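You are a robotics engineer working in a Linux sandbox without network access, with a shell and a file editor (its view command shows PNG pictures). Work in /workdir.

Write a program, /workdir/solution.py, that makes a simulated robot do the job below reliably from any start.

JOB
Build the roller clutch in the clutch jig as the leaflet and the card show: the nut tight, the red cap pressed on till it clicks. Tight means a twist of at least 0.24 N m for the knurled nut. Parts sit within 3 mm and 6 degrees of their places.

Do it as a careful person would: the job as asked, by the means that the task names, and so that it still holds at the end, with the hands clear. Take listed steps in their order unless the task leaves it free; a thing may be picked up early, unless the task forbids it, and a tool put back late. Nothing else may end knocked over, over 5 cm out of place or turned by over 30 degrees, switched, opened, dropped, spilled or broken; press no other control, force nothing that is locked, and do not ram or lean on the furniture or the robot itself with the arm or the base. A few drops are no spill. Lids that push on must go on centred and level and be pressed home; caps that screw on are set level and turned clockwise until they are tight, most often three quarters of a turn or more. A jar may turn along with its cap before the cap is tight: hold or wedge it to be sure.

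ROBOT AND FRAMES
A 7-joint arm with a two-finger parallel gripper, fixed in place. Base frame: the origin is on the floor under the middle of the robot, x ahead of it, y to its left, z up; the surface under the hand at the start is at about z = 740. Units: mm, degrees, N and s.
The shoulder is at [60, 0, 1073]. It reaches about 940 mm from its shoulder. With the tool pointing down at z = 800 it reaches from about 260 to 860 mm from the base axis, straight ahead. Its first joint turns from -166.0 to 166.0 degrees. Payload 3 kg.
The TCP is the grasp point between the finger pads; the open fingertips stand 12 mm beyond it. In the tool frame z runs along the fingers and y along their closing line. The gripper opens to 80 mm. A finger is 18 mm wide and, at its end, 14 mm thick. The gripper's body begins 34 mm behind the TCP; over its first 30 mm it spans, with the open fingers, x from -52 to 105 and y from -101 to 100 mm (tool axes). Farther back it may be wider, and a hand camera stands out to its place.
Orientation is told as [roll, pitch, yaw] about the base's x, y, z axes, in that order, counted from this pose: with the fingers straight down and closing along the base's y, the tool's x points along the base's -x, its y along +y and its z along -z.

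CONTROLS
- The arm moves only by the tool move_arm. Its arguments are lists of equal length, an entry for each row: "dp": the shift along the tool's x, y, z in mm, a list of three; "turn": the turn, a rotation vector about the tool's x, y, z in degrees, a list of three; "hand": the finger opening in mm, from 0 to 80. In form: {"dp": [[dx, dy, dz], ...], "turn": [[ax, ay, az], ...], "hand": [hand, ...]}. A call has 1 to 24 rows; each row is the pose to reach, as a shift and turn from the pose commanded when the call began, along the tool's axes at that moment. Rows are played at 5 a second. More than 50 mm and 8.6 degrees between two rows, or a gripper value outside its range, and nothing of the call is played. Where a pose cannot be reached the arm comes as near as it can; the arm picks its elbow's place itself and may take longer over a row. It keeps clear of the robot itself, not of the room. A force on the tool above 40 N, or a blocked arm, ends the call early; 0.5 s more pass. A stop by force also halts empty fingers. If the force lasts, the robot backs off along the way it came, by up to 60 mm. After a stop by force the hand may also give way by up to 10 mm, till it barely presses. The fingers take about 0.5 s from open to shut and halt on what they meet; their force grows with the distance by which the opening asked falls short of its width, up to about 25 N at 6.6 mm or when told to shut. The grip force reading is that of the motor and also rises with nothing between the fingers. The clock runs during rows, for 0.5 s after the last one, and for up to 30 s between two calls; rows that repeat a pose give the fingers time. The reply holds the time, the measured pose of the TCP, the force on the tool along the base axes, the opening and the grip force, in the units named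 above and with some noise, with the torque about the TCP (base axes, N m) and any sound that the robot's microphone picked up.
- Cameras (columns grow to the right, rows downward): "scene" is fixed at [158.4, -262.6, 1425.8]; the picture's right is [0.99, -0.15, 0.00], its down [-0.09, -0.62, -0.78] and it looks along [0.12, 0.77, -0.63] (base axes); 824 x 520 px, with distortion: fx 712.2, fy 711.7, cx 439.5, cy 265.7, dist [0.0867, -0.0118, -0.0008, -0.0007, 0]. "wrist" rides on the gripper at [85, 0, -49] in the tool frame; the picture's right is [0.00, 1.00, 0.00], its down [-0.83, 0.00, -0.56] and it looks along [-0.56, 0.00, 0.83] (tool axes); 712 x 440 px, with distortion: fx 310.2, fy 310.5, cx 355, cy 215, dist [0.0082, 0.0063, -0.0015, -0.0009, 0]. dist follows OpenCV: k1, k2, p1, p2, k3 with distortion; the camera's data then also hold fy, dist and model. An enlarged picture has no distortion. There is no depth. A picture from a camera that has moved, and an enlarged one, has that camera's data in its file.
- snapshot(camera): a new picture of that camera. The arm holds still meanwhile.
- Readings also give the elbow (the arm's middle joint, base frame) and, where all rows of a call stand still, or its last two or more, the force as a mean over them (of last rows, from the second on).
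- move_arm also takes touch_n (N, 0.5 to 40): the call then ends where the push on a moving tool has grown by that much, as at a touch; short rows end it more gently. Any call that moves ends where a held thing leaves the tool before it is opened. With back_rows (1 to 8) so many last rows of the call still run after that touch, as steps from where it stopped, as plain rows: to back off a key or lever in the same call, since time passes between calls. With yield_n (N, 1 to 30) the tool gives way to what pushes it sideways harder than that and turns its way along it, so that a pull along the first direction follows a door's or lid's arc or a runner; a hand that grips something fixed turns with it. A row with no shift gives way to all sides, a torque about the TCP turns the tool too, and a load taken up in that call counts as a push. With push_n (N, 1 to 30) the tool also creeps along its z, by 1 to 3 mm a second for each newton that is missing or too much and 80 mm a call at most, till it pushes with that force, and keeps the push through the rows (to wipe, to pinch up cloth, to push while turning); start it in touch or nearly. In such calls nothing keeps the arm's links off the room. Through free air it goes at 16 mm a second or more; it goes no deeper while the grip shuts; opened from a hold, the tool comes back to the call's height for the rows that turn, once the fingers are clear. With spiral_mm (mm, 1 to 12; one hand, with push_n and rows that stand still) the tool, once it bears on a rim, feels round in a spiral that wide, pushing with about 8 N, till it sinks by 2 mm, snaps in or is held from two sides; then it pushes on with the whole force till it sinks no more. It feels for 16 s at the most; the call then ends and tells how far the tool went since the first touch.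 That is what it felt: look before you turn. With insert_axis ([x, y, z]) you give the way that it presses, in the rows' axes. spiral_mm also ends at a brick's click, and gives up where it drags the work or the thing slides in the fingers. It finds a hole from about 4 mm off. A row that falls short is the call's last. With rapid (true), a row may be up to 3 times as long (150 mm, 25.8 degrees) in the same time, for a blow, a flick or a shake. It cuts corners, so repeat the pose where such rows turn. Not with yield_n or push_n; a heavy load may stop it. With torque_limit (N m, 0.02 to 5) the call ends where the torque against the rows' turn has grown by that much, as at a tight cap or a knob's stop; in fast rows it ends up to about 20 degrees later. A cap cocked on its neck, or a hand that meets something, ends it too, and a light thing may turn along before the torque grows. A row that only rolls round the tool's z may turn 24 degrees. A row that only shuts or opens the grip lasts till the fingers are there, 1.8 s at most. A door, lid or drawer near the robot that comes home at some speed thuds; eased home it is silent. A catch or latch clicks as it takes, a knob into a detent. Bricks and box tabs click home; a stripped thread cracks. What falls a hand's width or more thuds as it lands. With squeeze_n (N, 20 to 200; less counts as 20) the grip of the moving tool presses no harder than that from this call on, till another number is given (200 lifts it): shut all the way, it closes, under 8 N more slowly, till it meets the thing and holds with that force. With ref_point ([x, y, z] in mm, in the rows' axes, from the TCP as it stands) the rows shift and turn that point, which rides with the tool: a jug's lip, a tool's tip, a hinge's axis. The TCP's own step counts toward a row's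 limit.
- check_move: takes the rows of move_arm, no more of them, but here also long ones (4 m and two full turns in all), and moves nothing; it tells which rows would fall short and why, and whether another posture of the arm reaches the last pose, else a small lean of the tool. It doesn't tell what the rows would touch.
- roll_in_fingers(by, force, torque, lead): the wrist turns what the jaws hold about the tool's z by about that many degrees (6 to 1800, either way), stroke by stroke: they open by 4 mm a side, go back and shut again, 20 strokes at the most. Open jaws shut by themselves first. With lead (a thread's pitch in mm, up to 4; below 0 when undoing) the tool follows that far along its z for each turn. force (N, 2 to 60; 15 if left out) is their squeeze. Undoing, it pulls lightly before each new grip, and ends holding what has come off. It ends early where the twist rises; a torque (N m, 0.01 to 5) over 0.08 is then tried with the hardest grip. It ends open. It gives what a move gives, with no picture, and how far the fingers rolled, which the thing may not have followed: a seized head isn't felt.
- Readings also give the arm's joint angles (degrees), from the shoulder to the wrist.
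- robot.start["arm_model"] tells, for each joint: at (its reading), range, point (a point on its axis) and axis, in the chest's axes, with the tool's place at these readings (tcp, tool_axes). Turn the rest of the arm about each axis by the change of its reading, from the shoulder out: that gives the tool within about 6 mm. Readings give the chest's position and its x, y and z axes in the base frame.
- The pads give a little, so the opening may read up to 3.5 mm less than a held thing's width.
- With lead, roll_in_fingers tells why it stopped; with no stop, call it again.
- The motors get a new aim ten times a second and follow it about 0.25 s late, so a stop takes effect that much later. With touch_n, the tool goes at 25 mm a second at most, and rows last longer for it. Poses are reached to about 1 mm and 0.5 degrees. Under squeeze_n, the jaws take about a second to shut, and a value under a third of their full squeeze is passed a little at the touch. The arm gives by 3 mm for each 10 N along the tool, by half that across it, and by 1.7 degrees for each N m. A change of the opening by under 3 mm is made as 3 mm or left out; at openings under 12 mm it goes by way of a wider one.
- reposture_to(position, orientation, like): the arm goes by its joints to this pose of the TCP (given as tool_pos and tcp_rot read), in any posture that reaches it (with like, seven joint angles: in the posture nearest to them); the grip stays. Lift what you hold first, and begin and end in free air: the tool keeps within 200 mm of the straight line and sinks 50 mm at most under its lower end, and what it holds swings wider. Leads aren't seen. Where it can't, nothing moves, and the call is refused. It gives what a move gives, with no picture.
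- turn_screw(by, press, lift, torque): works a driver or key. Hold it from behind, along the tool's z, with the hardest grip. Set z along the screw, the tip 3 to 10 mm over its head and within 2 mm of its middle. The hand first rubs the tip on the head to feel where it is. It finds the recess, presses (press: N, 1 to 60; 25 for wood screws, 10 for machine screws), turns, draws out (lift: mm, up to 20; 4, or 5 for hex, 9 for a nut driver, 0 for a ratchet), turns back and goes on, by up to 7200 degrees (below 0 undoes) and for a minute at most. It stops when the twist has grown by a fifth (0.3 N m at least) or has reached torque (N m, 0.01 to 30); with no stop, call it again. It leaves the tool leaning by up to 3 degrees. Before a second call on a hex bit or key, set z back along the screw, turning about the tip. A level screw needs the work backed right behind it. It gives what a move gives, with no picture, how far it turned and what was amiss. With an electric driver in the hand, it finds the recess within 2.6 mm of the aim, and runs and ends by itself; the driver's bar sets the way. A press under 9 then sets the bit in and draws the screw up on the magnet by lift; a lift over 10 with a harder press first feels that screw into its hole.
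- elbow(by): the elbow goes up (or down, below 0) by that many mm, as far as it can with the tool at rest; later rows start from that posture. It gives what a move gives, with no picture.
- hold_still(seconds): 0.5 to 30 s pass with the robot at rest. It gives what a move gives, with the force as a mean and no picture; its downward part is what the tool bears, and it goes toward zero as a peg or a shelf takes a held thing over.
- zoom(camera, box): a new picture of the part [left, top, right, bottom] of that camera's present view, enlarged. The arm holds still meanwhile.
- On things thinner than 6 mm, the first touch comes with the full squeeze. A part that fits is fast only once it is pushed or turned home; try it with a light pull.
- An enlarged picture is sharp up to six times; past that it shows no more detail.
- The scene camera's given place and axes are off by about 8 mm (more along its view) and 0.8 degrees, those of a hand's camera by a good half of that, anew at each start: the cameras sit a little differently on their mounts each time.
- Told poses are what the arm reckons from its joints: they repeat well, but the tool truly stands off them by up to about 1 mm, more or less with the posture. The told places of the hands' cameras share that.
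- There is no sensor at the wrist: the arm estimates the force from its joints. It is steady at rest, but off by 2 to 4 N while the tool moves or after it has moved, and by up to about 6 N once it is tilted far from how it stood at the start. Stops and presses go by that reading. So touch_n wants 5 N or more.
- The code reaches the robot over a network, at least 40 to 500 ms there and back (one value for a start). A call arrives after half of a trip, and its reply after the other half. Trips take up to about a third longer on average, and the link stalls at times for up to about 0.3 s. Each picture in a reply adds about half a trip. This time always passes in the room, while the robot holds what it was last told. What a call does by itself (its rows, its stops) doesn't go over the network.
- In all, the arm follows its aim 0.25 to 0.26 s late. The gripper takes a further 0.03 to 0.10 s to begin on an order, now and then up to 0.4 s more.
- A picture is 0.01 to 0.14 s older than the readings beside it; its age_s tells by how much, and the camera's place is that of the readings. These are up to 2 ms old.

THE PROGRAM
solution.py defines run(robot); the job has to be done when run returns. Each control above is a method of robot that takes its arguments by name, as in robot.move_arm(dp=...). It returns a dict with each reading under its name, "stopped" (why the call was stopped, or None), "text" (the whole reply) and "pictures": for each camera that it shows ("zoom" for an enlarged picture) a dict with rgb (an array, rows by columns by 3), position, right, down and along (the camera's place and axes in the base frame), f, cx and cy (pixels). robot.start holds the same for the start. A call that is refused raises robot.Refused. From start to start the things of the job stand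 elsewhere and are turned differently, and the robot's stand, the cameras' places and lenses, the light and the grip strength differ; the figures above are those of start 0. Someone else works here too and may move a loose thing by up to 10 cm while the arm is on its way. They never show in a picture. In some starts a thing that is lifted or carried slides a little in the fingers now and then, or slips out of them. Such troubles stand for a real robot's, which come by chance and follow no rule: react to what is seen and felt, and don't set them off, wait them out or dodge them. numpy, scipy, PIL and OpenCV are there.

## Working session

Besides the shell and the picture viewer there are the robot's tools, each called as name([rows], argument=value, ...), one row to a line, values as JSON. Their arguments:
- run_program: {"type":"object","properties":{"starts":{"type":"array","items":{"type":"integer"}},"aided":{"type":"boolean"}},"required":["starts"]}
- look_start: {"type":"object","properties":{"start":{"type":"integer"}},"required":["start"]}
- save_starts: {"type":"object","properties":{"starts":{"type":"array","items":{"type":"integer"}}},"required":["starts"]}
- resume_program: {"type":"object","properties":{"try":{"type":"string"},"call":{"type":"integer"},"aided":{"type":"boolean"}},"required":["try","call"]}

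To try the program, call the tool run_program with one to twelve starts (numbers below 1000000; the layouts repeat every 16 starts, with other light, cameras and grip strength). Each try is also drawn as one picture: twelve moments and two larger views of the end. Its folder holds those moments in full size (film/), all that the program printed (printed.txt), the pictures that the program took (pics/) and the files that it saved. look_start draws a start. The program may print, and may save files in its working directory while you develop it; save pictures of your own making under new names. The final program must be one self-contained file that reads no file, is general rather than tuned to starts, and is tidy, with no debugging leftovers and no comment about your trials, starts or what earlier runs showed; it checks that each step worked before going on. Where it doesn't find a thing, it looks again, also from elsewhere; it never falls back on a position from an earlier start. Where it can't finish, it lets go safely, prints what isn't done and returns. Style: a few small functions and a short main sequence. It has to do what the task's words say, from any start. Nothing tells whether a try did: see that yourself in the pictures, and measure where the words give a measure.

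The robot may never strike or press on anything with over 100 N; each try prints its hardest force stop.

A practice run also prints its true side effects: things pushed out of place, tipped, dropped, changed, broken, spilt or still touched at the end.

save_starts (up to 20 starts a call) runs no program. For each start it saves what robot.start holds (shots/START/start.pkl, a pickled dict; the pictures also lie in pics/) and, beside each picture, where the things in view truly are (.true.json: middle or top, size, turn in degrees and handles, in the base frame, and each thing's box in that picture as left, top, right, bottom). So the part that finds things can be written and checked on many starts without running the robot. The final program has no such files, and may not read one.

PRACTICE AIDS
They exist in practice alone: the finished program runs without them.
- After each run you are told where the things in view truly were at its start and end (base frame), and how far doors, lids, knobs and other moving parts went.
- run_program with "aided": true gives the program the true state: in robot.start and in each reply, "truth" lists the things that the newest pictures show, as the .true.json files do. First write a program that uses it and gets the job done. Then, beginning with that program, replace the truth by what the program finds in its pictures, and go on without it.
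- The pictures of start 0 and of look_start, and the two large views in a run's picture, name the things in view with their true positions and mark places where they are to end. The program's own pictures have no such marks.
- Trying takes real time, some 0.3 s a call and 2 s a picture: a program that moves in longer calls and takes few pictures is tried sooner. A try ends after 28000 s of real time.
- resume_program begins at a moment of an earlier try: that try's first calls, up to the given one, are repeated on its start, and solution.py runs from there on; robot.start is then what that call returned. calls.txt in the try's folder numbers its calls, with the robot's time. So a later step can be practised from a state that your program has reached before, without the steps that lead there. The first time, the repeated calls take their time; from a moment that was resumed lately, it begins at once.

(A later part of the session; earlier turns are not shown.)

```bash
cd /workdir/dev; cat p1_shapes.py p2_vision.py
```

```text
"""Builds the roller clutch in its jig.

The hand camera is calibrated on the jig. Each part is then found from above, measured by fitting
its edges, gripped, measured again in the fingers, set in by touch and inspected in its place.
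Lengths are in mm and angles in degrees; a pose is a 4 x 4 matrix in the base frame.
"""
import contextlib
import copy
import itertools
from dataclasses import dataclass, field, replace
from functools import cached_property

import cv2
import numpy as np
from scipy import ndimage
from scipy.spatial.transform import Rotation

TABLE = 740.0                                   # nominal height of the bench
STAND = 275.0                                   # nothing on the bench is taller than this
CEILING = 1110.0                                # at this height the hand passes over everything
SHOULDER = np.array([60.0, 0.0, 1073.0])
FINGERTIP = 12.0                                # how far the fingertips stand beyond the TCP
LEANS = (0, 8, -8, 16, -16, 24, 32)             # pitches at which the hand still clears the bench
UP = np.array([0.0, 0.0, 1.0])


class Unfinished(Exception):
    """The job cannot go on; the text says why."""


class Dropped(Unfinished):
    """The held part has slipped out of the fingers."""


# ---------------------------------------------------------------- poses

def pose(position=(0, 0, 0), yaw=0.0, pitch=0.0, roll=0.0):
    result = np.eye(4)
    result[:3, :3] = Rotation.from_euler("xyz", [roll, pitch, yaw], degrees=True).as_matrix()
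    result[:3, 3] = position
    return result


def tool_pose(position, yaw, pitch=0.0, roll=0.0):
    """The tool's pose for angles as the robot tells them: all zero is fingers down."""
    return pose(position, yaw, pitch, roll) @ np.diag([-1.0, 1.0, -1.0, 1.0])


def carried(frame, points):
    return np.asarray(points, float) @ frame[:3, :3].T + frame[:3, 3]


def shifted(frame, by):
    return pose(by) @ frame


def raised(frame, height):
    return shifted(frame, UP * max(0, height - frame[2, 3]))


def nudged(frame, change):
    """The frame moved by (shift, rotation vector) along its own axes."""
    step = pose(change[:3])
    step[:3, :3] = Rotation.from_rotvec(change[3:6], degrees=True).as_matrix()
    return frame @ step


def yaw_of(frame):
    """The heading that the frame's y axis gives; a lean about that axis leaves it alone."""
    return np.degrees(np.arctan2(-frame[0, 1], frame[1, 1]))


def bearing(point):
    return np.degrees(np.arctan2(point[1] - SHOULDER[1], point[0] - SHOULDER[0]))


def wrapped(angle, period=360.0):
    return (angle + period / 2) % period - period / 2


def apart(a, b):
    """The level distance between two points."""
    return np.linalg.norm((a - b)[..., :2], axis=-1)


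# ---------------------------------------------------------------- shapes
# An edge is an array of samples (x, y, z, tangent). A solid is a round or square tube
# (norm, inner half width, outer half width, bottom, top) that may hide edges from a camera.

ROUND, SQUARE = 2, np.inf


def rings(*circles, centre=(0, 0)):
    samples = []
    for radius, z in circles:
        a = np.linspace(0, 2 * np.pi, int(24 + 2.5 * radius), endpoint=False)
        samples.append(np.c_[centre[0] + radius * np.cos(a), centre[1] + radius * np.sin(a),
                             np.full_like(a, z), -np.sin(a), np.cos(a), 0 * a])
    return np.vstack(samples)


def fourfold(*corners):
    """The path through these corners and its three copies at quarter turns."""
    samples = []
    for a, b in zip(np.array(corners, float), np.array(corners[1:], float)):
        length = np.linalg.norm(b - a)
        along = np.linspace(0.1, 0.9, int(3 + min(length, 50) / 2))[:, None]
        samples.append(np.c_[a + along * (b - a), np.tile((b - a) / length, (len(along), 1))])
    path = np.vstack(samples)
    turns = [pose(yaw=90 * k) for k in range(4)]
    return np.vstack([np.c_[carried(t, path[:, :3]), carried(t, path[:, 3:])] for t in turns])


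def squares(*outlines):
    return np.vstack([fourfold((half, -half, z), (half, half, z)) for half, z in outlines])


def star_edges(hand):
    """The cam star; hand (1 or -1) tells at which end of each face the tooth stands."""
    outline = [(20.5, -28.3), (20.5, 15.8), (31.4, 15.8), (28.3, 20.5)]
    return np.vstack([fourfold(*[(x, hand * y, z) for x, y in outline]) for z in (0.2, 19.1)]
                     + [squares((9.4, 19.1))])


@dataclass(frozen=True, eq=False)
class Kind:
    name: str
    radius: float
    height: float
    edges: np.ndarray
    solids: list
    width: float = 0.0          # across the place where it is gripped
    tips: float = 0.0           # height of the fingertips over its foot in that grip
    seat: float = 0.0           # height of its foot over the bench once it is built in
    square: bool = False        # whether its turn matters
    reversible: bool = False    # whether it may stand on either end
    hand: int = 1
    aside: float = 0.0          # how far from its axis it is gripped
    neck: tuple = ()            # height and width of the place where it is gripped if it has toppled

    @property
    def extent(self):
        return np.hypot(self.radius, self.height / 2)


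JIG = Kind("clutch jig", 77, 24,
           np.vstack([squares((54.65, 9.55), (29.85, 9.55), (29.85, 23.55), (15.45, 23.55))]
                     + [rings((3.95, 10.65), centre=c) for c in itertools.product((-45.85, 45.85), repeat=2)]),
           [(SQUARE, 0, 54.65, 0, 9.6), (SQUARE, 15.45, 29.85, 9.2, 23.6)], square=True)
SHAFT = Kind("clutch shaft", 23, 81,
             np.vstack([rings((22.7, 18.9), (12.8, 19.7), (12.9, 28.3), (11.9, 29.3), (5.95, 79.1), (5, 80.8)),
                        squares((14.9, 0.5), (8.95, 29.2), (8.75, 47.8)), fourfold((8.75, 8.75, 30), (8.75, 8.75, 47))]),
             [(SQUARE, 0, 15, 0, 14), (ROUND, 0, 22.4, 14, 19), (ROUND, 0, 12.6, 19, 28.5),
              (SQUARE, 0, 8.7, 28.5, 48), (ROUND, 0, 5.8, 48, 80.5)],
             width=18, tips=38, seat=10, square=True, neck=(60, 12))
BUSH = Kind("bronze bush", 22, 9,
            rings((21.85, 2.3), (21.15, 3.15), (16.15, 3.1), (16.4, 8), (15.7, 8.7), (14, 8.7), (13.35, 7.8)),
            [(ROUND, 13.5, 21.7, 0, 2.8), (ROUND, 13.8, 16.1, 2.8, 8.6)], width=33, tips=4, seat=30)
DRUM = Kind("clutch drum", 43, 30, rings((42.8, 0.8), (42.75, 28.9), (41.75, 29.9), (36.95, 29.9), (35.75, 28.6)),
            [(ROUND, 17, 42.6, 0, 5), (ROUND, 36.2, 42.6, 5, 29.7)], width=7, tips=18, seat=33, aside=39.3)
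STARS = [Kind("cam star", 35.4, 19, star_edges(hand), [(SQUARE, 9.4, 20.5, 0, 19), (ROUND, 35, 35, 0, 19)],
              width=41, tips=12, seat=39, square=True, hand=hand) for hand in (1, -1)]
SPRING = Kind("rubber spring", 6, 20, rings((5, 0), (6, 1.1), (5.8, 7.5), (5.8, 14.9), (6, 19.1), (5, 20.1)),
              [(ROUND, 0, 5.75, 0, 19.6)], width=12, tips=13, seat=38, reversible=True, neck=(16, 12))
ROLLER = Kind("steel roller", 7, 20, rings((6, 0), (7, 1.1), (7, 19.1), (6, 20.1)),
              [(ROUND, 0, 6.8, 0, 19.6)], width=14, tips=13, seat=38, reversible=True, neck=(16, 14))
COVER = Kind("clutch cover", 35.5, 13,
             rings((35.3, 0.7), (35.25, 2.85), (17.7, 3), (17.9, 12.2), (17.2, 13), (7.1, 13.1), (6.45, 12.2)),
             [(ROUND, 6.5, 35.3, 0, 2.9), (ROUND, 6.8, 17.7, 2.5, 12.8)], width=36, tips=5, seat=59)
NUT = Kind("knurled nut", 16, 11, rings((15.5, 0), (15.4, 10.8), (6.45, 10.8), (6.45, 0)),
           [(ROUND, 6.4, 15.3, 0, 10.8)], width=31, tips=3, seat=82.5, reversible=True)
CAP = Kind("thread cap", 9.5, 13.5, rings((9.5, 0), (9.5, 11), (7, 13.5)),
           [(ROUND, 0, 9.4, 0, 11), (ROUND, 0, 7.5, 11, 13.2)], width=19, tips=4, seat=85, neck=(10, 19))
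SEQUENCE = [SHAFT, BUSH, DRUM, STARS[0], *[SPRING] * 4, *[ROLLER] * 4, COVER, NUT, CAP]
KINDS = [SHAFT, BUSH, DRUM, *STARS, SPRING, ROLLER, COVER, NUT, CAP]
PITCH, NUT_HOME = 1.75, 72.0                            # the thread, and the nut's seat once it is tight
BAYS = {SPRING: (27.1, 9.2), ROLLER: (28.05, -5.0)}     # beside a face of the star whose tooth is at +y


@dataclass(eq=False)
class Part:
    kind: Kind
    frame: np.ndarray           # the origin is the middle of its foot
    score: float = 0.0          # the share of its edges that the picture showed

    def point(self, share=0.5):
        return carried(self.frame, UP * self.kind.height * share)

    @property
    def tilt(self):
        tilt = np.degrees(np.arccos(np.clip(self.frame[2, 2], -1, 1)))
        return min(tilt, 180 - tilt) if self.kind.reversible else tilt

    @property
    def standing(self):
        return self.tilt < 1

    def outline(self):
        return carried(self.frame, self.kind.edges[:, :3])

    def turned(self, turn):
        """The part turned about its middle by a rotation vector along its own axes."""
        middle = pose(UP * self.kind.height / 2)
        return Part(self.kind, nudged(self.frame @ middle, np.r_[0, 0, 0, turn]) @ np.linalg.inv(middle))

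    def covers(self, points):
        local = carried(np.linalg.inv(self.frame), points)
        inside = np.zeros(local.shape[:-1], bool)
        for norm, inner, outer, bottom, top in self.kind.solids:
            r = np.linalg.norm(local[..., :2], norm, axis=-1)
            inside |= ((r > inner + 0.2 if inner else True) & (r < outer - 0.2)
                       & (local[..., 2] > bottom + 0.2) & (local[..., 2] < top - 0.2))
        return inside

    def distance(self, points):
        """How far the points are from the part (below 0 inside it)."""
        local = carried(np.linalg.inv(self.frame), points)
        gaps = []
        for norm, inner, outer, bottom, top in self.kind.solids:
            r = np.linalg.norm(local[..., :2], norm, axis=-1)
            aside = np.maximum(r - outer, inner - r) if inner else r - outer
            above = np.maximum(local[..., 2] - top, bottom - local[..., 2])
            gaps.append(np.where((aside > 0) & (above > 0), np.hypot(aside, above), np.maximum(aside, above)))
        return np.min(gaps, 0)


@dataclass
class Fingers:
    """The two fingers, as something that hides edges."""
    frame: np.ndarray
    opening: float

    def covers(self, points):
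        x, y, z = np.moveaxis(carried(np.linalg.inv(self.frame), points), -1, 0)
        out = np.abs(y) - self.opening / 2
        return (np.abs(x) < 11) & (out > -0.6) & (out < 17 + np.maximum(-z, 0)) & (z < FINGERTIP + 1.5)


# ---------------------------------------------------------------- pictures and edge fitting

class Picture:
    """A picture with its camera; mount is the correction to the camera's told pose."""

    def __init__(self, shot, mount, fingers):
        self.shot, self.rgb, self.fingers = shot, np.ascontiguousarray(shot["rgb"]), fingers
        self.told = pose(shot["position"])
        axes = np.array([shot["right"], shot["down"], shot["along"]]).T
        self.told[:3, :3] = Rotation.from_matrix(axes).as_matrix()
        self.size, self.spread = np.array(self.rgb.shape[1::-1]), {}
        self.remount(mount)

    def remount(self, mount):
        self.frame = nudged(self.told, mount)
        self.eye = self.frame[:3, 3]

    def project(self, points):
        seen = (points - self.eye) @ self.frame[:3, :3]
        depth = np.maximum(seen[..., 2], 1.0)
        x, y = np.clip(seen[..., 0] / depth, -2, 2), np.clip(seen[..., 1] / depth, -2, 2)
        if self.shot.get("dist") is not None:
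            k1, k2, p1, p2, k3 = self.shot["dist"]
            r = np.minimum(x * x + y * y, 2.5)
            gain = 1 + r * (k1 + r * (k2 + r * k3))
            x, y = (x * gain + 2 * p1 * x * y + p2 * (r + 2 * x * x),
                    y * gain + p1 * (r + 2 * y * y) + 2 * p2 * x * y)
        f = self.shot["f"]
        return np.stack([f * x + self.shot["cx"], self.shot.get("fy", f) * y + self.shot["cy"]], -1)

    def scale(self, point):
        """Pixels for each mm at that point."""
        return self.shot["f"] / max((point - self.eye) @ self.frame[:3, 2], 1.0)

    def shows(self, points, margin=3):
        uv = self.project(points)
        return ((uv > margin) & (uv < self.size - 1 - margin)).all(-1)

    def sees(self, points, bodies=()):
        """Which points are in the picture with neither a finger nor one of the bodies before them."""
        rays = self.eye - points
        lengths = np.linalg.norm(rays, axis=1, keepdims=True)
        steps = np.r_[np.arange(0.4, 6, 0.4), np.arange(6, 110, 1.5)][:, None, None]
        near = points + np.minimum(steps / lengths, 1) * rays
        far = self.eye - np.minimum(np.arange(50, 130, 2.5)[:, None, None] / lengths, 1) * rays
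        hidden = self.fingers.covers(far).any(0)
        for body in bodies:
            hidden |= body.covers(near).any(0)
        return ~hidden & self.shows(points)

    @cached_property
    def smooth(self):
        return cv2.GaussianBlur(self.rgb.astype(np.float32), (0, 0), 1.0)

    @cached_property
    def edge_field(self):
        """Thin colour edges as (cos, sin) of twice their direction, weaker for faint ones."""
        gx, gy = (cv2.Sobel(self.smooth, cv2.CV_32F, *d) / 8 for d in ((1, 0), (0, 1)))
        best = (gx * gx + gy * gy).argmax(2)[..., None]
        gx, gy = (np.take_along_axis(g, best, 2)[..., 0] for g in (gx, gy))
        size = np.hypot(gx, gy) + 1e-6
        floor = max(1.0, 3 * np.median(size))
        thin = cv2.Canny((64 * gx).astype(np.int16), (64 * gy).astype(np.int16),
                         48 * floor, 72 * floor, L2gradient=True) > 0
        weight = thin / ((size + floor) * size)
        return np.dstack([(gx * gx - gy * gy) * weight, 2 * gx * gy * weight]).astype(np.float32)

    def forget(self, parts):
        """Wipes out the edges that these parts account for."""
        for part in parts:
            edges, width = visible_edges(self, part, parts), int(1 + 1.2 * self.scale(part.point()))
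            ends = [self.project(carried(part.frame, edges[:, :3] + k * edges[:, 3:])) for k in (-1.5, 1.5)]
            cv2.polylines(self.edge_field, list(np.stack(ends, 1).round().astype(np.int32)), False, (0, 0), width)
        self.spread.clear()

    def agreement(self, uv, normals, blur):
        """For each sample, how well an edge of its direction runs within blur pixels of it."""
        blur = 1.1 ** round(np.log(blur) / np.log(1.1))
        if blur not in self.spread:
            self.spread[blur] = cv2.GaussianBlur(self.edge_field, (0, 0), blur) * np.float32(2.6 * blur)
        found = sample(self.spread[blur], uv)
        nx, ny = normals[..., 0], normals[..., 1]
        return np.clip(found[..., 0] * (nx * nx - ny * ny) + found[..., 1] * 2 * nx * ny, -0.3, 1)

    def edge_offsets(self, uv, normals, reach):
        """For each sample, the way along its normal to the nearest clear edge, and if there is one."""
        steps = np.arange(-reach - 1.25, reach + 1.3, 0.5)
        colours = sample(self.smooth, uv[:, None] + normals[:, None] * steps[:, None], cv2.INTER_CUBIC)
        slope = 2 * np.linalg.norm(np.diff(colours, axis=1), axis=2)
        before, here, after, way = slope[:, :-2], slope[:, 1:-1], slope[:, 2:], steps[1:-2] + 0.25
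        merit = (here >= before) * (here > after) * (here > 2) * np.sqrt(here) * np.exp(-1.4 * (way / reach) ** 2)
        best = np.arange(len(uv)), merit.argmax(1)
        bend = np.minimum(before[best] - 2 * here[best] + after[best], -1e-6)
        return way[best[1]] + np.clip(0.25 * (before[best] - after[best]) / bend, -0.5, 0.5), merit[best] > 0


def sample(image, uv, interpolation=cv2.INTER_LINEAR):
    uv = uv.astype(np.float32)
    return cv2.remap(image, uv[..., 0], uv[..., 1], interpolation)


def drawn(picture, frame, edges):
    """Where the edge samples of a thing in this pose fall in the picture, and their normals."""
    uv = picture.project(carried(frame, edges[:, :3]))
    along = picture.project(carried(frame, edges[:, :3] + 0.1 * edges[:, 3:])) - uv
    along /= np.linalg.norm(along, axis=1, keepdims=True) + 1e-9
    return uv, np.c_[along[:, 1], -along[:, 0]]


def flanks(picture, part):
    """The lines along which the camera's rays graze the part's round sides."""
    x, y, _ = carried(np.linalg.inv(part.frame), picture.eye)
    samples = [np.zeros((0, 6))]
    for (norm, inner, outer, bottom, top), side in itertools.product(part.kind.solids, (1, -1)):
        if norm == ROUND and inner < outer < np.hypot(x, y):
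            a, r = np.arctan2(y, x) + side * np.arccos(outer / np.hypot(x, y)), outer + 0.2
            samples += [[(r * np.cos(a), r * np.sin(a), z, 0, 0, 1)] for z in np.arange(bottom + 1.5, top - 1, 0.7)]
    return np.vstack(samples)


def visible_edges(picture, part, others=(), most=10000):
    edges = part.kind.edges
    if part.tilt > 30:
        edges = np.vstack([edges, flanks(picture, part)])
    edges = edges[::1 + len(edges) // most]
    return edges[picture.sees(carried(part.frame, edges[:, :3]), [part, *others])]


def match(picture, part, others=()):
    """The share of the part's visible edges that the picture bears out."""
    edges = visible_edges(picture, part, others)
    if len(edges) < 12:
        return 0.0
    uv, normals = drawn(picture, part.frame, edges)
    return float(picture.agreement(uv[None], normals, max(1.2, 0.2 * picture.scale(part.point()))).mean())


def search(pictures, part, spans, others=()):
    """Tries poses on ever finer grids; spans bound the shifts and turns along the part's axes."""
    scale, spans = pictures[0].scale(part.point()), np.array(spans, float)
    lever = np.radians(max(part.kind.radius, part.kind.height / 2))
    per_unit = np.array([1, 1, 1, lever, lever, lever])
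    step = max(0.5, 1.2 / scale)
    while np.prod(2 * np.ceil(spans * per_unit / step) + 1) > 6000 / len(pictures):
        step *= 1.2
    while True:
        counts = np.ceil(spans * per_unit / step).astype(int)
        shifts, turns = (np.array(list(itertools.product(*[np.linspace(-spans[k], spans[k], 2 * counts[k] + 1)
                                                           for k in axes]))) for axes in ((0, 1, 2), (3, 4, 5)))
        frames, moves = [part.turned(turn).frame for turn in turns], shifts @ part.frame[:3, :3].T
        merit = np.zeros(len(frames) * len(moves))
        for picture in pictures:
            edges = visible_edges(picture, part, others, 400 // len(pictures))
            if len(edges) >= 12:
                uv = np.vstack([picture.project(carried(frame, edges[:, :3]) + moves[:, None]) for frame in frames])
                normals = np.repeat([drawn(picture, frame, edges)[1] for frame in frames], len(moves), 0)
                merit += picture.agreement(uv, normals, max(1.0, 0.6 * step * scale)).mean(1)
        if not merit.any():
            return part
        turn, move = divmod(merit.argmax(), len(moves))
        part = Part(part.kind, shifted(frames[turn], moves[move]))
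        if step * scale <= 1.5:
            return part
        spans, step = np.minimum(spans, 1.2 * step / per_unit), (0.4 if spans.astype(bool).sum() < 5 else 0.6) * step


def refine(scene, slack, reaches):
    """Robust least squares that draws edges onto pictures.

    scene(x) gives (picture, frame, edges) for each view; x starts at zero, and slack tells how far
    each of its entries may be expected to move.
    """
    x, stiffness = np.zeros(len(slack)), np.diag(8 / np.maximum(slack, 1e-4) ** 2)
    for reach in reaches:
        views = scene(x)
        marks = [drawn(*view) for view in views]
        offsets, found = (np.concatenate(a) for a in zip(*[
            view[0].edge_offsets(*mark, reach) for view, mark in zip(views, marks)]))
        uv, normals = (np.vstack(a) for a in zip(*marks))
        slopes = np.array([
            ((np.vstack([p.project(carried(f, e[:, :3])) for p, f, e in scene(x + h)]) - uv) * normals).sum(1)
            for h in 0.01 * np.eye(len(x))]) / 0.01
        weights = found * 1.0
        for _ in range(8):
            step = np.linalg.solve((slopes * weights) @ slopes.T + stiffness,
                                   (slopes * weights) @ offsets - stiffness @ x)
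            weights = found / (1 + ((offsets - step @ slopes) / max(0.7, reach / 3)) ** 2) ** 2
        x += step
    return x


def fitted(pictures, parts, slack, others=()):
    """The parts, moved as one so that their edges fit the pictures best."""
    anchor, views = parts[0].frame, []
    for picture, part in itertools.product(pictures, parts):
        edges = visible_edges(picture, part, [other for other in (*parts, *others) if other is not part])
        views += [(picture, part, edges)] * (len(edges) >= 12)

    def moved(frame, x):
        return nudged(anchor, x) @ np.linalg.inv(anchor) @ frame

    change = np.zeros(6)
    if views:
        change = refine(lambda x: [(picture, moved(part.frame, x), edges) for picture, part, edges in views],
                        np.array(slack, float), (np.clip(0.5 * pictures[0].scale(parts[0].point()), 3, 6), 3, 2, 2))
    return [replace(part, frame=moved(part.frame, change)) for part in parts]


def measure(picture, guess, spans, others=(), slack=None):
    """The part's pose from one picture: a search within spans, then a fine fit within slack."""
    part, = fitted([picture], [search([picture], guess, spans, others)], slack or spans, others)
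    return replace(part, score=match(picture, part, others))


def clearest(parts):
    return max(parts, key=lambda part: part.score, default=None)


def attitudes(kind):
    """Rotations, some 15 degrees apart, in which a fallen part may come to lie."""
    for tilt in range(0, 61 if kind in STARS else 91 if kind.reversible else 181, 15):
        for heading in np.linspace(0, 360, max(1, round(24 * np.sin(np.radians(tilt)))), endpoint=False):
            for spin in range(0, 90, 18 if kind in STARS else 45 if kind.square else 90):
                yield pose(yaw=heading, pitch=tilt) @ pose((0, 0, -kind.height / 2), spin)


def likely_poses(picture, kind, point, span, heights):
    """For each attitude and height, the place within span of the point where the part matches best."""
    scale, blur = picture.scale(point), 0.6 + 0.06 * kind.extent
    steps = np.arange(-span, span + 0.1, 1.3 * blur)
    shifts, found = scale * np.array(list(itertools.product(steps, steps))), []
    for attitude, height in itertools.product(attitudes(kind), heights):
        ray = (point - picture.eye) * (1 + height / (point - picture.eye)[2])
        part = Part(kind, shifted(attitude, picture.eye + ray))
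        edges = visible_edges(picture, part, most=150)
        if len(edges) >= 12:
            uv, normals = drawn(picture, part.frame, edges)
            merit = picture.agreement(uv + shifts[:, None], normals, blur * scale).mean(1)
            aside = picture.frame[:3, :2] @ shifts[merit.argmax()] / picture.scale(part.point())
            turn = np.eye(4)
            turn[:3, :3] = Rotation.align_vectors([ray + aside], [ray])[0].as_matrix()
            frame = shifted(turn @ shifted(part.frame, -part.point()), part.point() + aside)
            found.append(Part(kind, frame, merit.max()))
    return found


def triangulated(pictures, part, others):
    """The part, so far placed by the first picture alone, fitted to all of them."""
    ray = (part.point() - pictures[0].eye) / np.linalg.norm(part.point() - pictures[0].eye)
    moves, blur = np.arange(-40, 41)[:, None] * ray, 0.8 + 0.06 * part.kind.extent
    merit = np.zeros(len(moves))
    for picture in pictures:
        edges = visible_edges(picture, part, most=300)
        if len(edges) >= 12:
            merit += picture.agreement(picture.project(carried(part.frame, edges[:, :3]) + moves[:, None]),
                                       drawn(picture, part.frame, edges)[1], blur * picture.scale(part.point())).mean(1)
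    part, spans = Part(part.kind, shifted(part.frame, moves[merit.argmax()])), (*[1.5 * blur] * 3, 10, 10, 15 * part.kind.square)
    part, = fitted(pictures, [search(pictures, part, spans, others)], spans, others)
    return replace(part, score=np.mean(sorted(match(picture, part, others) for picture in pictures)[1:]))


def fallen(pictures, kinds, point, span, heights, known):
    """The best fits for a part that lies anyhow near the point, among the known parts."""
    wiped = copy.copy(pictures[0])
    wiped.edge_field, wiped.spread = pictures[0].edge_field.copy(), {}
    wiped.forget(known)
    guesses = []
    for guess in sorted((guess for kind in kinds for guess in likely_poses(wiped, kind, point, span, heights)),
                        key=lambda guess: -guess.score):
        if len(guesses) < 12 and sum(apart(guess.point(), other.point()) < 6 for other in guesses) < 6:
            guesses.append(guess)
    return [triangulated(pictures, guess, known) for guess in guesses]
```

```bash
cd /workdir/dev; cat p3_arm.py p4_bench.py p5_find_calib.py p6_bench.py
```

```text
# ---------------------------------------------------------------- the arm

def way(start, target):
    """The shift and the rotation vector that lead from one pose to another, along the first's axes."""
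    step = np.linalg.inv(start) @ target
    return np.r_[step[:3, 3], Rotation.from_matrix(step[:3, :3]).as_rotvec(degrees=True)]


def twist_of(frame):
    """The tool's heading from the arm's plane, counted within the range of the last joint."""
    return wrapped(yaw_of(frame) - bearing(frame[:3, 3]) - 45) + 45


def swing(start, end, count=8):
    """Poses on the straight line between two, turning the way that the last joint allows."""
    turn = twist_of(end) - twist_of(start) + wrapped(bearing(end[:3, 3]) - bearing(start[:3, 3]))
    lean = way(start, pose(yaw=-turn) @ end)[3:]
    path = [pose(yaw=turn * k) @ nudged(start, np.r_[0, 0, 0, lean * k]) for k in np.linspace(0, 1, count + 1)]
    for frame, position in zip(path, np.linspace(start[:3, 3], end[:3, 3], count + 1)):
        frame[:3, 3] = position
    return path[1:]


class Arm:
    """The robot, moved by absolute poses, with the latest readings and its hand camera.

    frame is the measured pose of the tool. aim is the commanded one, from which rows count; the
    tool lands within a millimetre of it, so each landing in free air refines what is known of it.
    held is the part in the fingers, with its pose in the tool's frame and its width between them.
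    """

    def __init__(self, robot):
        self.robot, self.mount, self.heard = robot, np.zeros(6), []
        self.held, self.width = None, 0.0
        self.take(robot.start)
        self.aim, self.landings, self.hand = self.frame, 1, min(80.0, self.opening)
        self.lens = robot.start["pictures"]["wrist"]
        self.camera = np.linalg.inv(self.frame) @ self.picture(self.lens).told

    def take(self, reply):
        self.reply = reply
        self.frame = tool_pose(reply["tool_pos"], *reply["tcp_rot"][::-1])
        self.opening, self.force = reply["opening"], np.array(reply["wrist_force"])
        if reply.get("heard"):
            self.heard.append(str(reply["heard"]))
        return reply["stopped"]

    def call(self, control, **arguments):
        """A control that picks its own way."""
        stopped = self.take(getattr(self.robot, control)(**arguments))
        self.aim, self.landings = self.frame, 0
        return stopped

    def move(self, *targets, hand=None, step=45.0, rest=0, **options):
        """Goes through the poses in rows of at most step mm. Returns why it stopped, or None."""
        self.hand = self.hand if hand is None else float(np.clip(hand, 0, 80))
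        path = [self.aim]
        for target in targets:
            start, change = path[-1], way(path[-1], target)
            count = int(max(np.linalg.norm(change[:3]) / step, np.linalg.norm(change[3:]) / 8)) + 1
            path += [nudged(start, change * (k + 1) / count) for k in range(count)]
        path += [path[-1]] * rest
        for first in range(0, len(path) - 1, 20):
            stopped = self.play(path[first:first + 21], options)
            if stopped:
                return stopped
        return None

    def play(self, path, options):
        rows = np.array([way(path[0], frame) for frame in path[1:]])
        stopped = self.take(self.robot.move_arm(dp=rows[:, :3].tolist(), turn=rows[:, 3:].tolist(),
                                                hand=[self.hand] * len(rows), **options))
        self.aim = path[-1]
        if stopped:
            line = [nudged(a, way(a, b) * k) for a, b in zip(path, path[1:]) for k in np.linspace(0, 1, 12)]
            self.aim = min(line, key=lambda frame: np.linalg.norm(way(frame, self.frame)))
        error = way(self.aim, self.frame)
        if np.linalg.norm(error[:3]) > 1.5 or np.linalg.norm(error[3:]) > 1:
            self.aim, self.landings = self.frame, 1
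        elif not options and np.linalg.norm(rows[-1]) > 3:
            self.landings = min(self.landings + 1, 12)
            self.aim = nudged(self.aim, error / self.landings)
        if self.held and (self.opening < 0.4 * self.width or "left the tool" in (stopped or "")):
            name, self.held = self.held.kind.name, None
            raise Dropped(f"the {name} slipped out of the fingers")
        return stopped

    def hop(self, goal, **options):
        """Goes up, across and down to the goal."""
        start, end = raised(self.aim, goal[2, 3]), raised(goal, self.aim[2, 3])
        return self.move(start, *swing(start, end), goal, rest=1, **options)

    def reaches(self, goal):
        path = swing(raised(self.aim, goal[2, 3]), raised(goal, self.aim[2, 3])) + [goal]
        rows = np.array([way(self.aim, frame) for frame in path])
        return "would fall short" not in self.robot.check_move(
            dp=rows[:, :3].tolist(), turn=rows[:, 3:].tolist(), hand=[self.hand] * len(rows))

    def grip(self, opening, **options):
        return self.move(hand=opening, rest=2, **options)

    def release(self, gap):
        """Opens the fingers by this much and forgets the held part."""
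        self.held = None
        self.grip(self.width + gap)

    def picture(self, shot):
        return Picture(shot, self.mount, Fingers(self.frame, self.opening))

    def snapshot(self):
        return self.picture(self.robot.snapshot(camera="wrist")["pictures"]["wrist"])

    def enlarged(self, box):
        return self.picture(self.robot.zoom(camera="wrist", box=[int(v) for v in box])["pictures"]["zoom"])

    def close_up(self, point, radius):
        """An enlarged picture of what lies within radius of the point."""
        view = self.picture(self.lens)
        view.told = self.frame @ self.camera
        view.remount(self.mount)
        half = view.size / 2 * np.clip(2 * radius * view.scale(point) / view.size[1], 1 / 6, 0.95)
        middle = np.clip(view.project(point), half, view.size - half)
        return self.enlarged([*(middle - half), *(middle + half)])

# ---------------------------------------------------------------- the bench seen from above

class Plan:
    """A square grid laid on the bench around a point."""
    CELL, COUNT = 2.0, 700

    def __init__(self, middle):
        self.corner = middle - np.array([1, 1, 0]) * self.CELL * self.COUNT / 2
        self.points = self.point(np.moveaxis(np.mgrid[:self.COUNT, :self.COUNT], 0, -1))

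    def point(self, cell):
        return self.corner + self.CELL * np.concatenate([cell, 0 * cell[..., :1]], -1)

    def cell(self, points):
        return (points[..., :2] - self.corner[:2]) / self.CELL

    def read(self, grid, points):
        i, j = np.moveaxis(np.clip(self.cell(points).round().astype(int), 0, self.COUNT - 1), -1, 0)
        return grid[i, j]

    def hull(self, points):
        mask = np.zeros((self.COUNT, self.COUNT), np.uint8)
        corners = cv2.convexHull(self.cell(points)[:, ::-1].round().astype(np.int32))
        return cv2.fillConvexPoly(mask, corners, 1) > 0

    def depth(self, mask):
        """For each cell of the mask, its distance from the mask's border."""
        return ndimage.distance_transform_edt(mask) * self.CELL

    def bare(self, picture):
        """Where the picture shows the bench's own colour, be it in light or in shade."""
        logs = np.log(sample(picture.smooth, picture.project(self.points)) + 3)
        tint, shown = logs[..., [0, 2]] - logs[..., [1]], picture.shows(self.points)
        green = shown & (tint[..., 0] < np.percentile(tint[shown][:, 0], 30)) & (logs[..., 1] > 3.5)
        bare = np.linalg.norm((tint - np.median(tint[green], 0)) * (1, 0.8), axis=-1) < 0.115
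        return bare & shown & (logs[..., 1] > np.median(logs[green][:, 1]) - 1.1)

    def hidden(self, picture, parts, margin=4.0):
        """The cells that these parts hide from the camera."""
        mask = np.zeros((self.COUNT, self.COUNT), bool)
        for part in parts:
            rays = part.outline() - picture.eye
            ground = picture.eye + rays * (self.corner[2] - picture.eye[2]) / rays[:, 2:]
            mask |= self.hull(np.vstack([ground, part.outline()]))
        return self.depth(~mask) <= margin if parts else mask

    def clearance(self, free):
        """For each cell, its distance from the ground that taller things may stand on (below 0 on it).

        That is all ground not seen to be free, but for thin strips and what lies toward the robot.
        """
        seen = self.points[self.depth(free) > 20]
        free = free | (self.hull(np.vstack([seen, SHOULDER + rings((250, 0))[:, :3]])) & ~self.hull(seen))
        blocked = self.depth(self.depth(~free) <= 22) <= 22
        return self.depth(~blocked) - self.depth(blocked)

    def spots(self, picture, bare, known):
        """Middle and inner radius of each patch on the bench that no known part accounts for."""
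        bare = bare | self.hidden(picture, known)
        labels, _ = ndimage.label(bare)
        bare &= np.bincount(labels.ravel())[labels] * self.CELL ** 2 > 80 ** 2
        depth = ndimage.gaussian_filter(self.depth(~bare), 0.7)
        peaks = np.argwhere((depth == ndimage.maximum_filter(depth, 7)) & (depth > 3.3) & (depth < 75))
        found = []
        for cell in sorted(peaks, key=lambda cell: -depth[tuple(cell)]):
            point, radius = self.point(cell), depth[tuple(cell)]
            around = point + rings((1.45 * radius + 8, 0))[:, :3]
            if self.read(bare, around).mean() > 0.5 and all(np.linalg.norm(point - p) > r + 2 for p, r in found):
                found.append((point, radius))
        return found


# ---------------------------------------------------------------- finding the jig

def facing(point, distance, yaw, pitch=0.0):
    """The tool's pose with the point this far ahead of the TCP."""
    return tool_pose(point, yaw, pitch) @ pose((0, 0, -distance))


def overhead(heading, reach):
    """A pose over everything on the bench, from which the hand camera looks nearly straight down."""
    place = carried(pose(SHOULDER, heading), (np.clip(reach, 440, 645), 0, CEILING - SHOULDER[2]))
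    return tool_pose(place, heading, 24)


def calibrate(arm, jig):
    """Finds the true mount of the hand camera from several views of the jig. Returns the jig."""
    ahead, views = bearing(jig.point()), []
    for turn, pitch, distance, aside in ((0, 0, 220, 100), (0, 25, 130, 0), (-90, 0, 90, 0),
                                         (90, 25, 130, 0), (90, 0, 90, 0), (0, 0, 90, 0)):
        arm.hop(facing(jig.point(1), distance, ahead + turn, pitch) @ pose((0, aside, 0)))
        picture = arm.close_up(jig.point(), 80)
        seen = clearest(measure(picture, Part(JIG, shifted(jig.frame, UP * dz)), (16, 16, 0, 0, 0, 4)) for dz in (-10, 0, 10))
        seen = measure(picture, seen, (5, 5, 8, 0, 0, 0), slack=(5, 5, 8, 1, 1, 2))
        if seen.score > 0.4:
            views.append((picture, seen))
    if len(views) < 5:
        return None
    system = np.vstack([np.c_[np.eye(3), -picture.frame[:3, :3]] for picture, _ in views] + [0.2 * np.eye(6)[3:]])
    places = np.concatenate([seen.frame[:3, 3] for _, seen in views] + [np.zeros(3)])
    place, shift = np.split(np.linalg.lstsq(system, places, rcond=None)[0], 2)
    start, mount = pose(place, yaw_of(views[-1][1].frame)), arm.mount + np.r_[shift, 0, 0, 0]
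    edges = [visible_edges(picture, seen) for picture, seen in views]

    def scene(x):
        for picture, _ in views:
            picture.remount(mount + x[6:])
        return [(picture, nudged(start, x), e) for (picture, _), e in zip(views, edges)]

    x = refine(scene, np.array([5, 5, 5, 0, 0, 2, 5, 5, 5, 1, 1, 1]), (8, 6, 4, 3, 2, 2))
    scene(x)
    jig = Part(JIG, nudged(start, x))
    if np.median([match(picture, jig) for picture, _ in views]) < 0.45:
        return None
    arm.mount = mount + x[6:]
    return jig


def find_jig(arm):
    ahead = bearing(arm.frame[:3, 3])
    for reach, turn in itertools.product((560, 660, 460), (0, -35, 35, -70, 70)):
        arm.hop(overhead(np.clip(ahead + turn, -150, 150), reach), hand=80)
        picture, plan = arm.snapshot(), Plan(arm.frame[:3, 3] * (1, 1, 0) + UP * TABLE)
        for point, radius in plan.spots(picture, plan.bare(picture), []):
            if radius > 45:
                view = arm.close_up(point, 105)
                seen = clearest(measure(view, Part(JIG, pose(point + UP * dz)), (18, 18, 0, 0, 0, 45)) for dz in (-10, 0, 10))
                if seen.score > 0.4 and (jig := calibrate(arm, seen)):
                    return jig
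                if seen.score > 0.4:
                    break
    raise Unfinished("the jig was not found")


# ---------------------------------------------------------------- room for the hand

def patch(xs, ys, z):
    """Points at most 7 mm apart on a rectangle across the tool's z."""
    return np.array(list(itertools.product(*[np.linspace(a, b, int(abs(b - a) / 7) + 2) for a, b in (xs, ys)], [z])))


def hand_points(opening):
    """The underside of the hand: fingers, body, connector, camera and wrist."""
    fingers = [patch((-9, 9), (side * opening / 2, side * (opening / 2 + thickness)), z)
               for side in (1, -1) for z, thickness in ((FINGERTIP, 14), (-4, 14), (-18, 24))]
    return np.vstack([*fingers, patch((-21, 21), (-101, 101), -34), patch((-52, -28), (-17, 17), -38),
                      patch((72, 112), (-15, 15), -34), patch((-30, 30), (-86, -86), -130),
                      rings((55, -100), (55, -200), (60, -300))[::8, :3]])


def strain(frame):
    """A cost for a pose near the ends of the arm's reach or of its last joint."""
    wrist, twist = carried(frame, (0, 0, -210)) - SHOULDER, twist_of(frame)
    out = np.hypot(*wrist[:2])
    return (max(0, np.hypot(out - 88, wrist[2]) - 675) + 0.2 * max(0, 320 - out)
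            + 3 * max(0, abs(twist - 45) - 140) + 0.02 * abs(twist))


class Bench:
    """What is known of the bench: the jig, the parts built in, the loose ones and the free ground."""

    def __init__(self, arm, jig):
        self.arm, self.stack, self.loose = arm, [jig], []
        self.table, self.plan = jig.frame[2, 3], Plan(jig.frame[:3, 3])
        self.free = np.zeros((Plan.COUNT, Plan.COUNT), bool)
        self.elbow_room = None

    def others(self, part=None):
        return [other for other in self.stack + self.loose if other is not part]

    def built(self, kind):
        return [part for part in self.stack if part.kind.name == kind.name]

    def missing(self, kind):
        return (sum(k.name == kind.name for k in SEQUENCE)
                > sum(part.kind.name == kind.name for part in self.others()))

    def survey(self):
        middle = self.stack[0].point()
        for turn, farther in ((0, -110), (-26, -30), (0, 110), (26, -30)):
            for point, radius in self.scan(overhead(bearing(middle) + turn, apart(middle, SHOULDER) + farther), middle):
                self.identify(point, radius)

    def scan(self, viewpoint, near):
        """Looks down on the bench and drops the parts that have gone. Then yields, the nearest first,
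        each spot that no known part accounts for."""
        self.arm.hop(viewpoint, hand=80)
        picture = self.arm.snapshot()
        bare = self.plan.bare(picture)
        self.loose = [part for part in self.loose if bare[self.plan.hidden(picture, [part], 0)].mean() < 0.7]
        for point, radius in sorted(self.plan.spots(picture, bare, self.others()), key=lambda spot: apart(spot[0], near)):
            if any(map(self.missing, KINDS)) and not self.plan.read(self.plan.hidden(picture, self.others()), point):
                yield point, radius
        self.free |= bare | self.plan.hidden(picture, self.others(), 8)
        self.elbow_room = self.plan.clearance(self.free)

    def identify(self, point, radius):
        """Looks from where the hand is for a part that stands upright at this spot."""
        kinds = [kind for kind in KINDS if 0.6 * kind.radius - 2 < radius < 1.3 * kind.radius + 5]
        if not kinds:
            return
        picture = self.arm.close_up(point, max(kind.extent for kind in kinds) + 18)
        slant = (picture.eye - point) * (1, 1, 0) / (picture.eye - point)[2]
        part = clearest(measure(picture, Part(kind, pose(point + 0.6 * min(kind.height, 20) * slant)),
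                                (10, 10, 0, 0, 0, 45 * kind.square), self.others()) for kind in kinds)
        if part.score > 0.45 and all(other.distance(part.point()) > 0 for other in self.others()):
            self.loose.append(part)

    def locate(self, name, point, span):
        """Looks from three sides for a part that may lie anyhow, and on anything, within span of the point."""
        kinds, pictures, asides = [kind for kind in KINDS if kind.name == name], [], np.arange(-180, 180, 30)
        heaps = [part.point(1)[2] - self.table for part in self.others() if apart(part.point(), point) < span + 10]
        heights = np.arange(0, max(heaps, default=0) + 15, 28)
        point = point * (1, 1, 0) + UP * (self.table + min(kinds[0].radius, kinds[0].height / 2) + heights.mean())
        for turn, pitch, distance in ((0, 24, 170), (-90, 0, 115), (90, 0, 115)):
            frames = [facing(point, distance, bearing(point) + turn + aside, pitch) for aside in asides]
            self.travel(frames[self.easiest(frames, 0.15 * np.abs(asides), hand_points(80))], hand=80)
            pictures.append(self.arm.close_up(point, span + kinds[0].extent + 0.4 * heights[-1]))
        part = clearest(filter(self.possible, fallen(pictures, kinds, point, span, heights - heights.mean(), self.others())))
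        if part and part.score > 0.42:
            if part.tilt < 5:
                foot = part.point() - UP * part.kind.height / 2
                part.frame = pose((*foot[:2], foot[2] if foot[2] > self.table + 2 else self.table), yaw_of(part.frame))
            self.loose.append(part)

    def possible(self, part):
        """Whether a part can lie so, with the bench and the known parts where they are."""
        points = part.outline()
        return (points[:, 2].min() > self.table - 3 and all(other.distance(points).min() > -2.5 for other in self.stack)
                and all(np.linalg.norm(other.point() - part.point()) > 8 for other in self.loose))

    def find(self, kind, near):
        """A loose part of this kind. If one is missing, it looks again: first near, then all over."""
        middle = self.stack[0].point()
        views = [overhead(bearing(near), apart(near, SHOULDER))]
        views += [overhead(bearing(middle) + turn, reach) for reach in (560, 440, 660) for turn in (0, -22, -44, 22, 44)]
        for viewpoint in views:
            if not self.missing(kind):
                break
            fresh = []
            for point, radius in self.scan(viewpoint, near):
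                if self.plan.read(self.plan.depth(self.free), point) < 3 + radius / 2:
                    self.identify(point, radius)
                elif radius < kind.extent + 8:
                    fresh.append((point, 10 + 0.7 * kind.extent))
            for point, span in fresh[:3] + [(near, 55), (middle, 65)] * (viewpoint is views[0]):
                if self.missing(kind):
                    self.locate(kind.name, point, span)
        for part in self.loose[::-1]:
            if part.kind.name == kind.name:
                return part
        raise Unfinished(f"the {kind.name} was not found")

    def open_ground(self):
        """A few places within easy reach that have most room around them."""
        points = self.plan.points[::15, ::15].reshape(-1, 3)
        room = np.min([self.plan.read(self.plan.depth(self.free), points),
                       *[apart(points, part.point()) - part.kind.radius for part in self.others()]], 0)
        handy = carried(pose(SHOULDER, bearing(self.stack[0].point())), (450, 0, 0))
        return points[np.argsort(0.08 * apart(points, handy) - np.minimum(room, 70))[:12:2]]

    def room(self, frames, points):
        """For each pose, how far its points keep from the bench and the parts, from the foot of whatever else
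        stands on the bench, and from the faces of such things if they lean back like the leaflet."""
        frames = np.array(frames)
        points = points @ frames[:, :3, :3].transpose(0, 2, 1) + frames[:, None, :3, 3]
        height, corners = points[..., 2] - self.table, (points.min((0, 1)), points.max((0, 1)))
        gap = np.minimum(4 * height - 2, 50)
        for part in self.others():
            if np.linalg.norm(np.clip(part.point(), *corners) - part.point()) < part.kind.extent + 20:
                gap = np.minimum(gap, part.distance(points))
        wall = np.maximum(self.plan.read(self.elbow_room, points), height - STAND)
        return gap.min(1), wall.min(1), (wall + 0.4 * height).min(1)

    def easiest(self, frames, costs, points):
        """The index of the reachable pose that leaves the hand most room, with its cost counted in."""
        gap, wall, face = self.room(frames, points)
        costs = (costs + np.array([strain(frame) for frame in frames]) + np.maximum(10 - gap, 0)
                 + 15 * np.maximum(4 - gap, 0) + 0.2 * np.maximum(25 - wall, 0) + 2 * np.maximum(12 - face, 0))
        for index in np.argsort(costs)[:40]:
            if gap[index] > 0 and self.arm.reaches(frames[index]):
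                return index
        raise Unfinished("a place is out of reach")

    def route(self, goal, points):
        """The lowest way to the goal on which these points of the hand keep clear."""
        for height in [*np.arange(max(self.arm.aim[2, 3], goal[2, 3]), CEILING, 15), CEILING]:
            start, end = raised(self.arm.aim, height), raised(goal, height)
            for turn_first in (None, True, False):
                middle = swing(start, end, 2)[0]
                if turn_first is not None:
                    middle[:3, :3] = (end if turn_first else start)[:3, :3]
                path = [start, *swing(start, middle, 12), *swing(middle, end, 12)]
                gap, wall, _ = self.room(path, points)
                if height >= CEILING or (gap.min() > 15 and wall.min() > min(20, wall[0], wall[-1]) - 4):
                    return [*path[::3], goal]

    def travel(self, goal, hand=None):
        """Takes the hand and what it holds to the goal; if it does not get there, by a higher way."""
        arm, points = self.arm, hand_points(self.arm.hand if hand is None else hand)
        if arm.held:
            points = np.vstack([points, carried(arm.held.frame, arm.held.kind.edges[::4, :3])])
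        for _ in range(2):
            stopped = arm.move(*self.route(goal, points), hand=hand, step=25 if arm.held else 45, rest=1)
            if not stopped and np.abs(way(arm.frame, goal)).max() < 3:
                return
            arm.move(raised(arm.aim, CEILING))
        raise Unfinished("the way is blocked")
```

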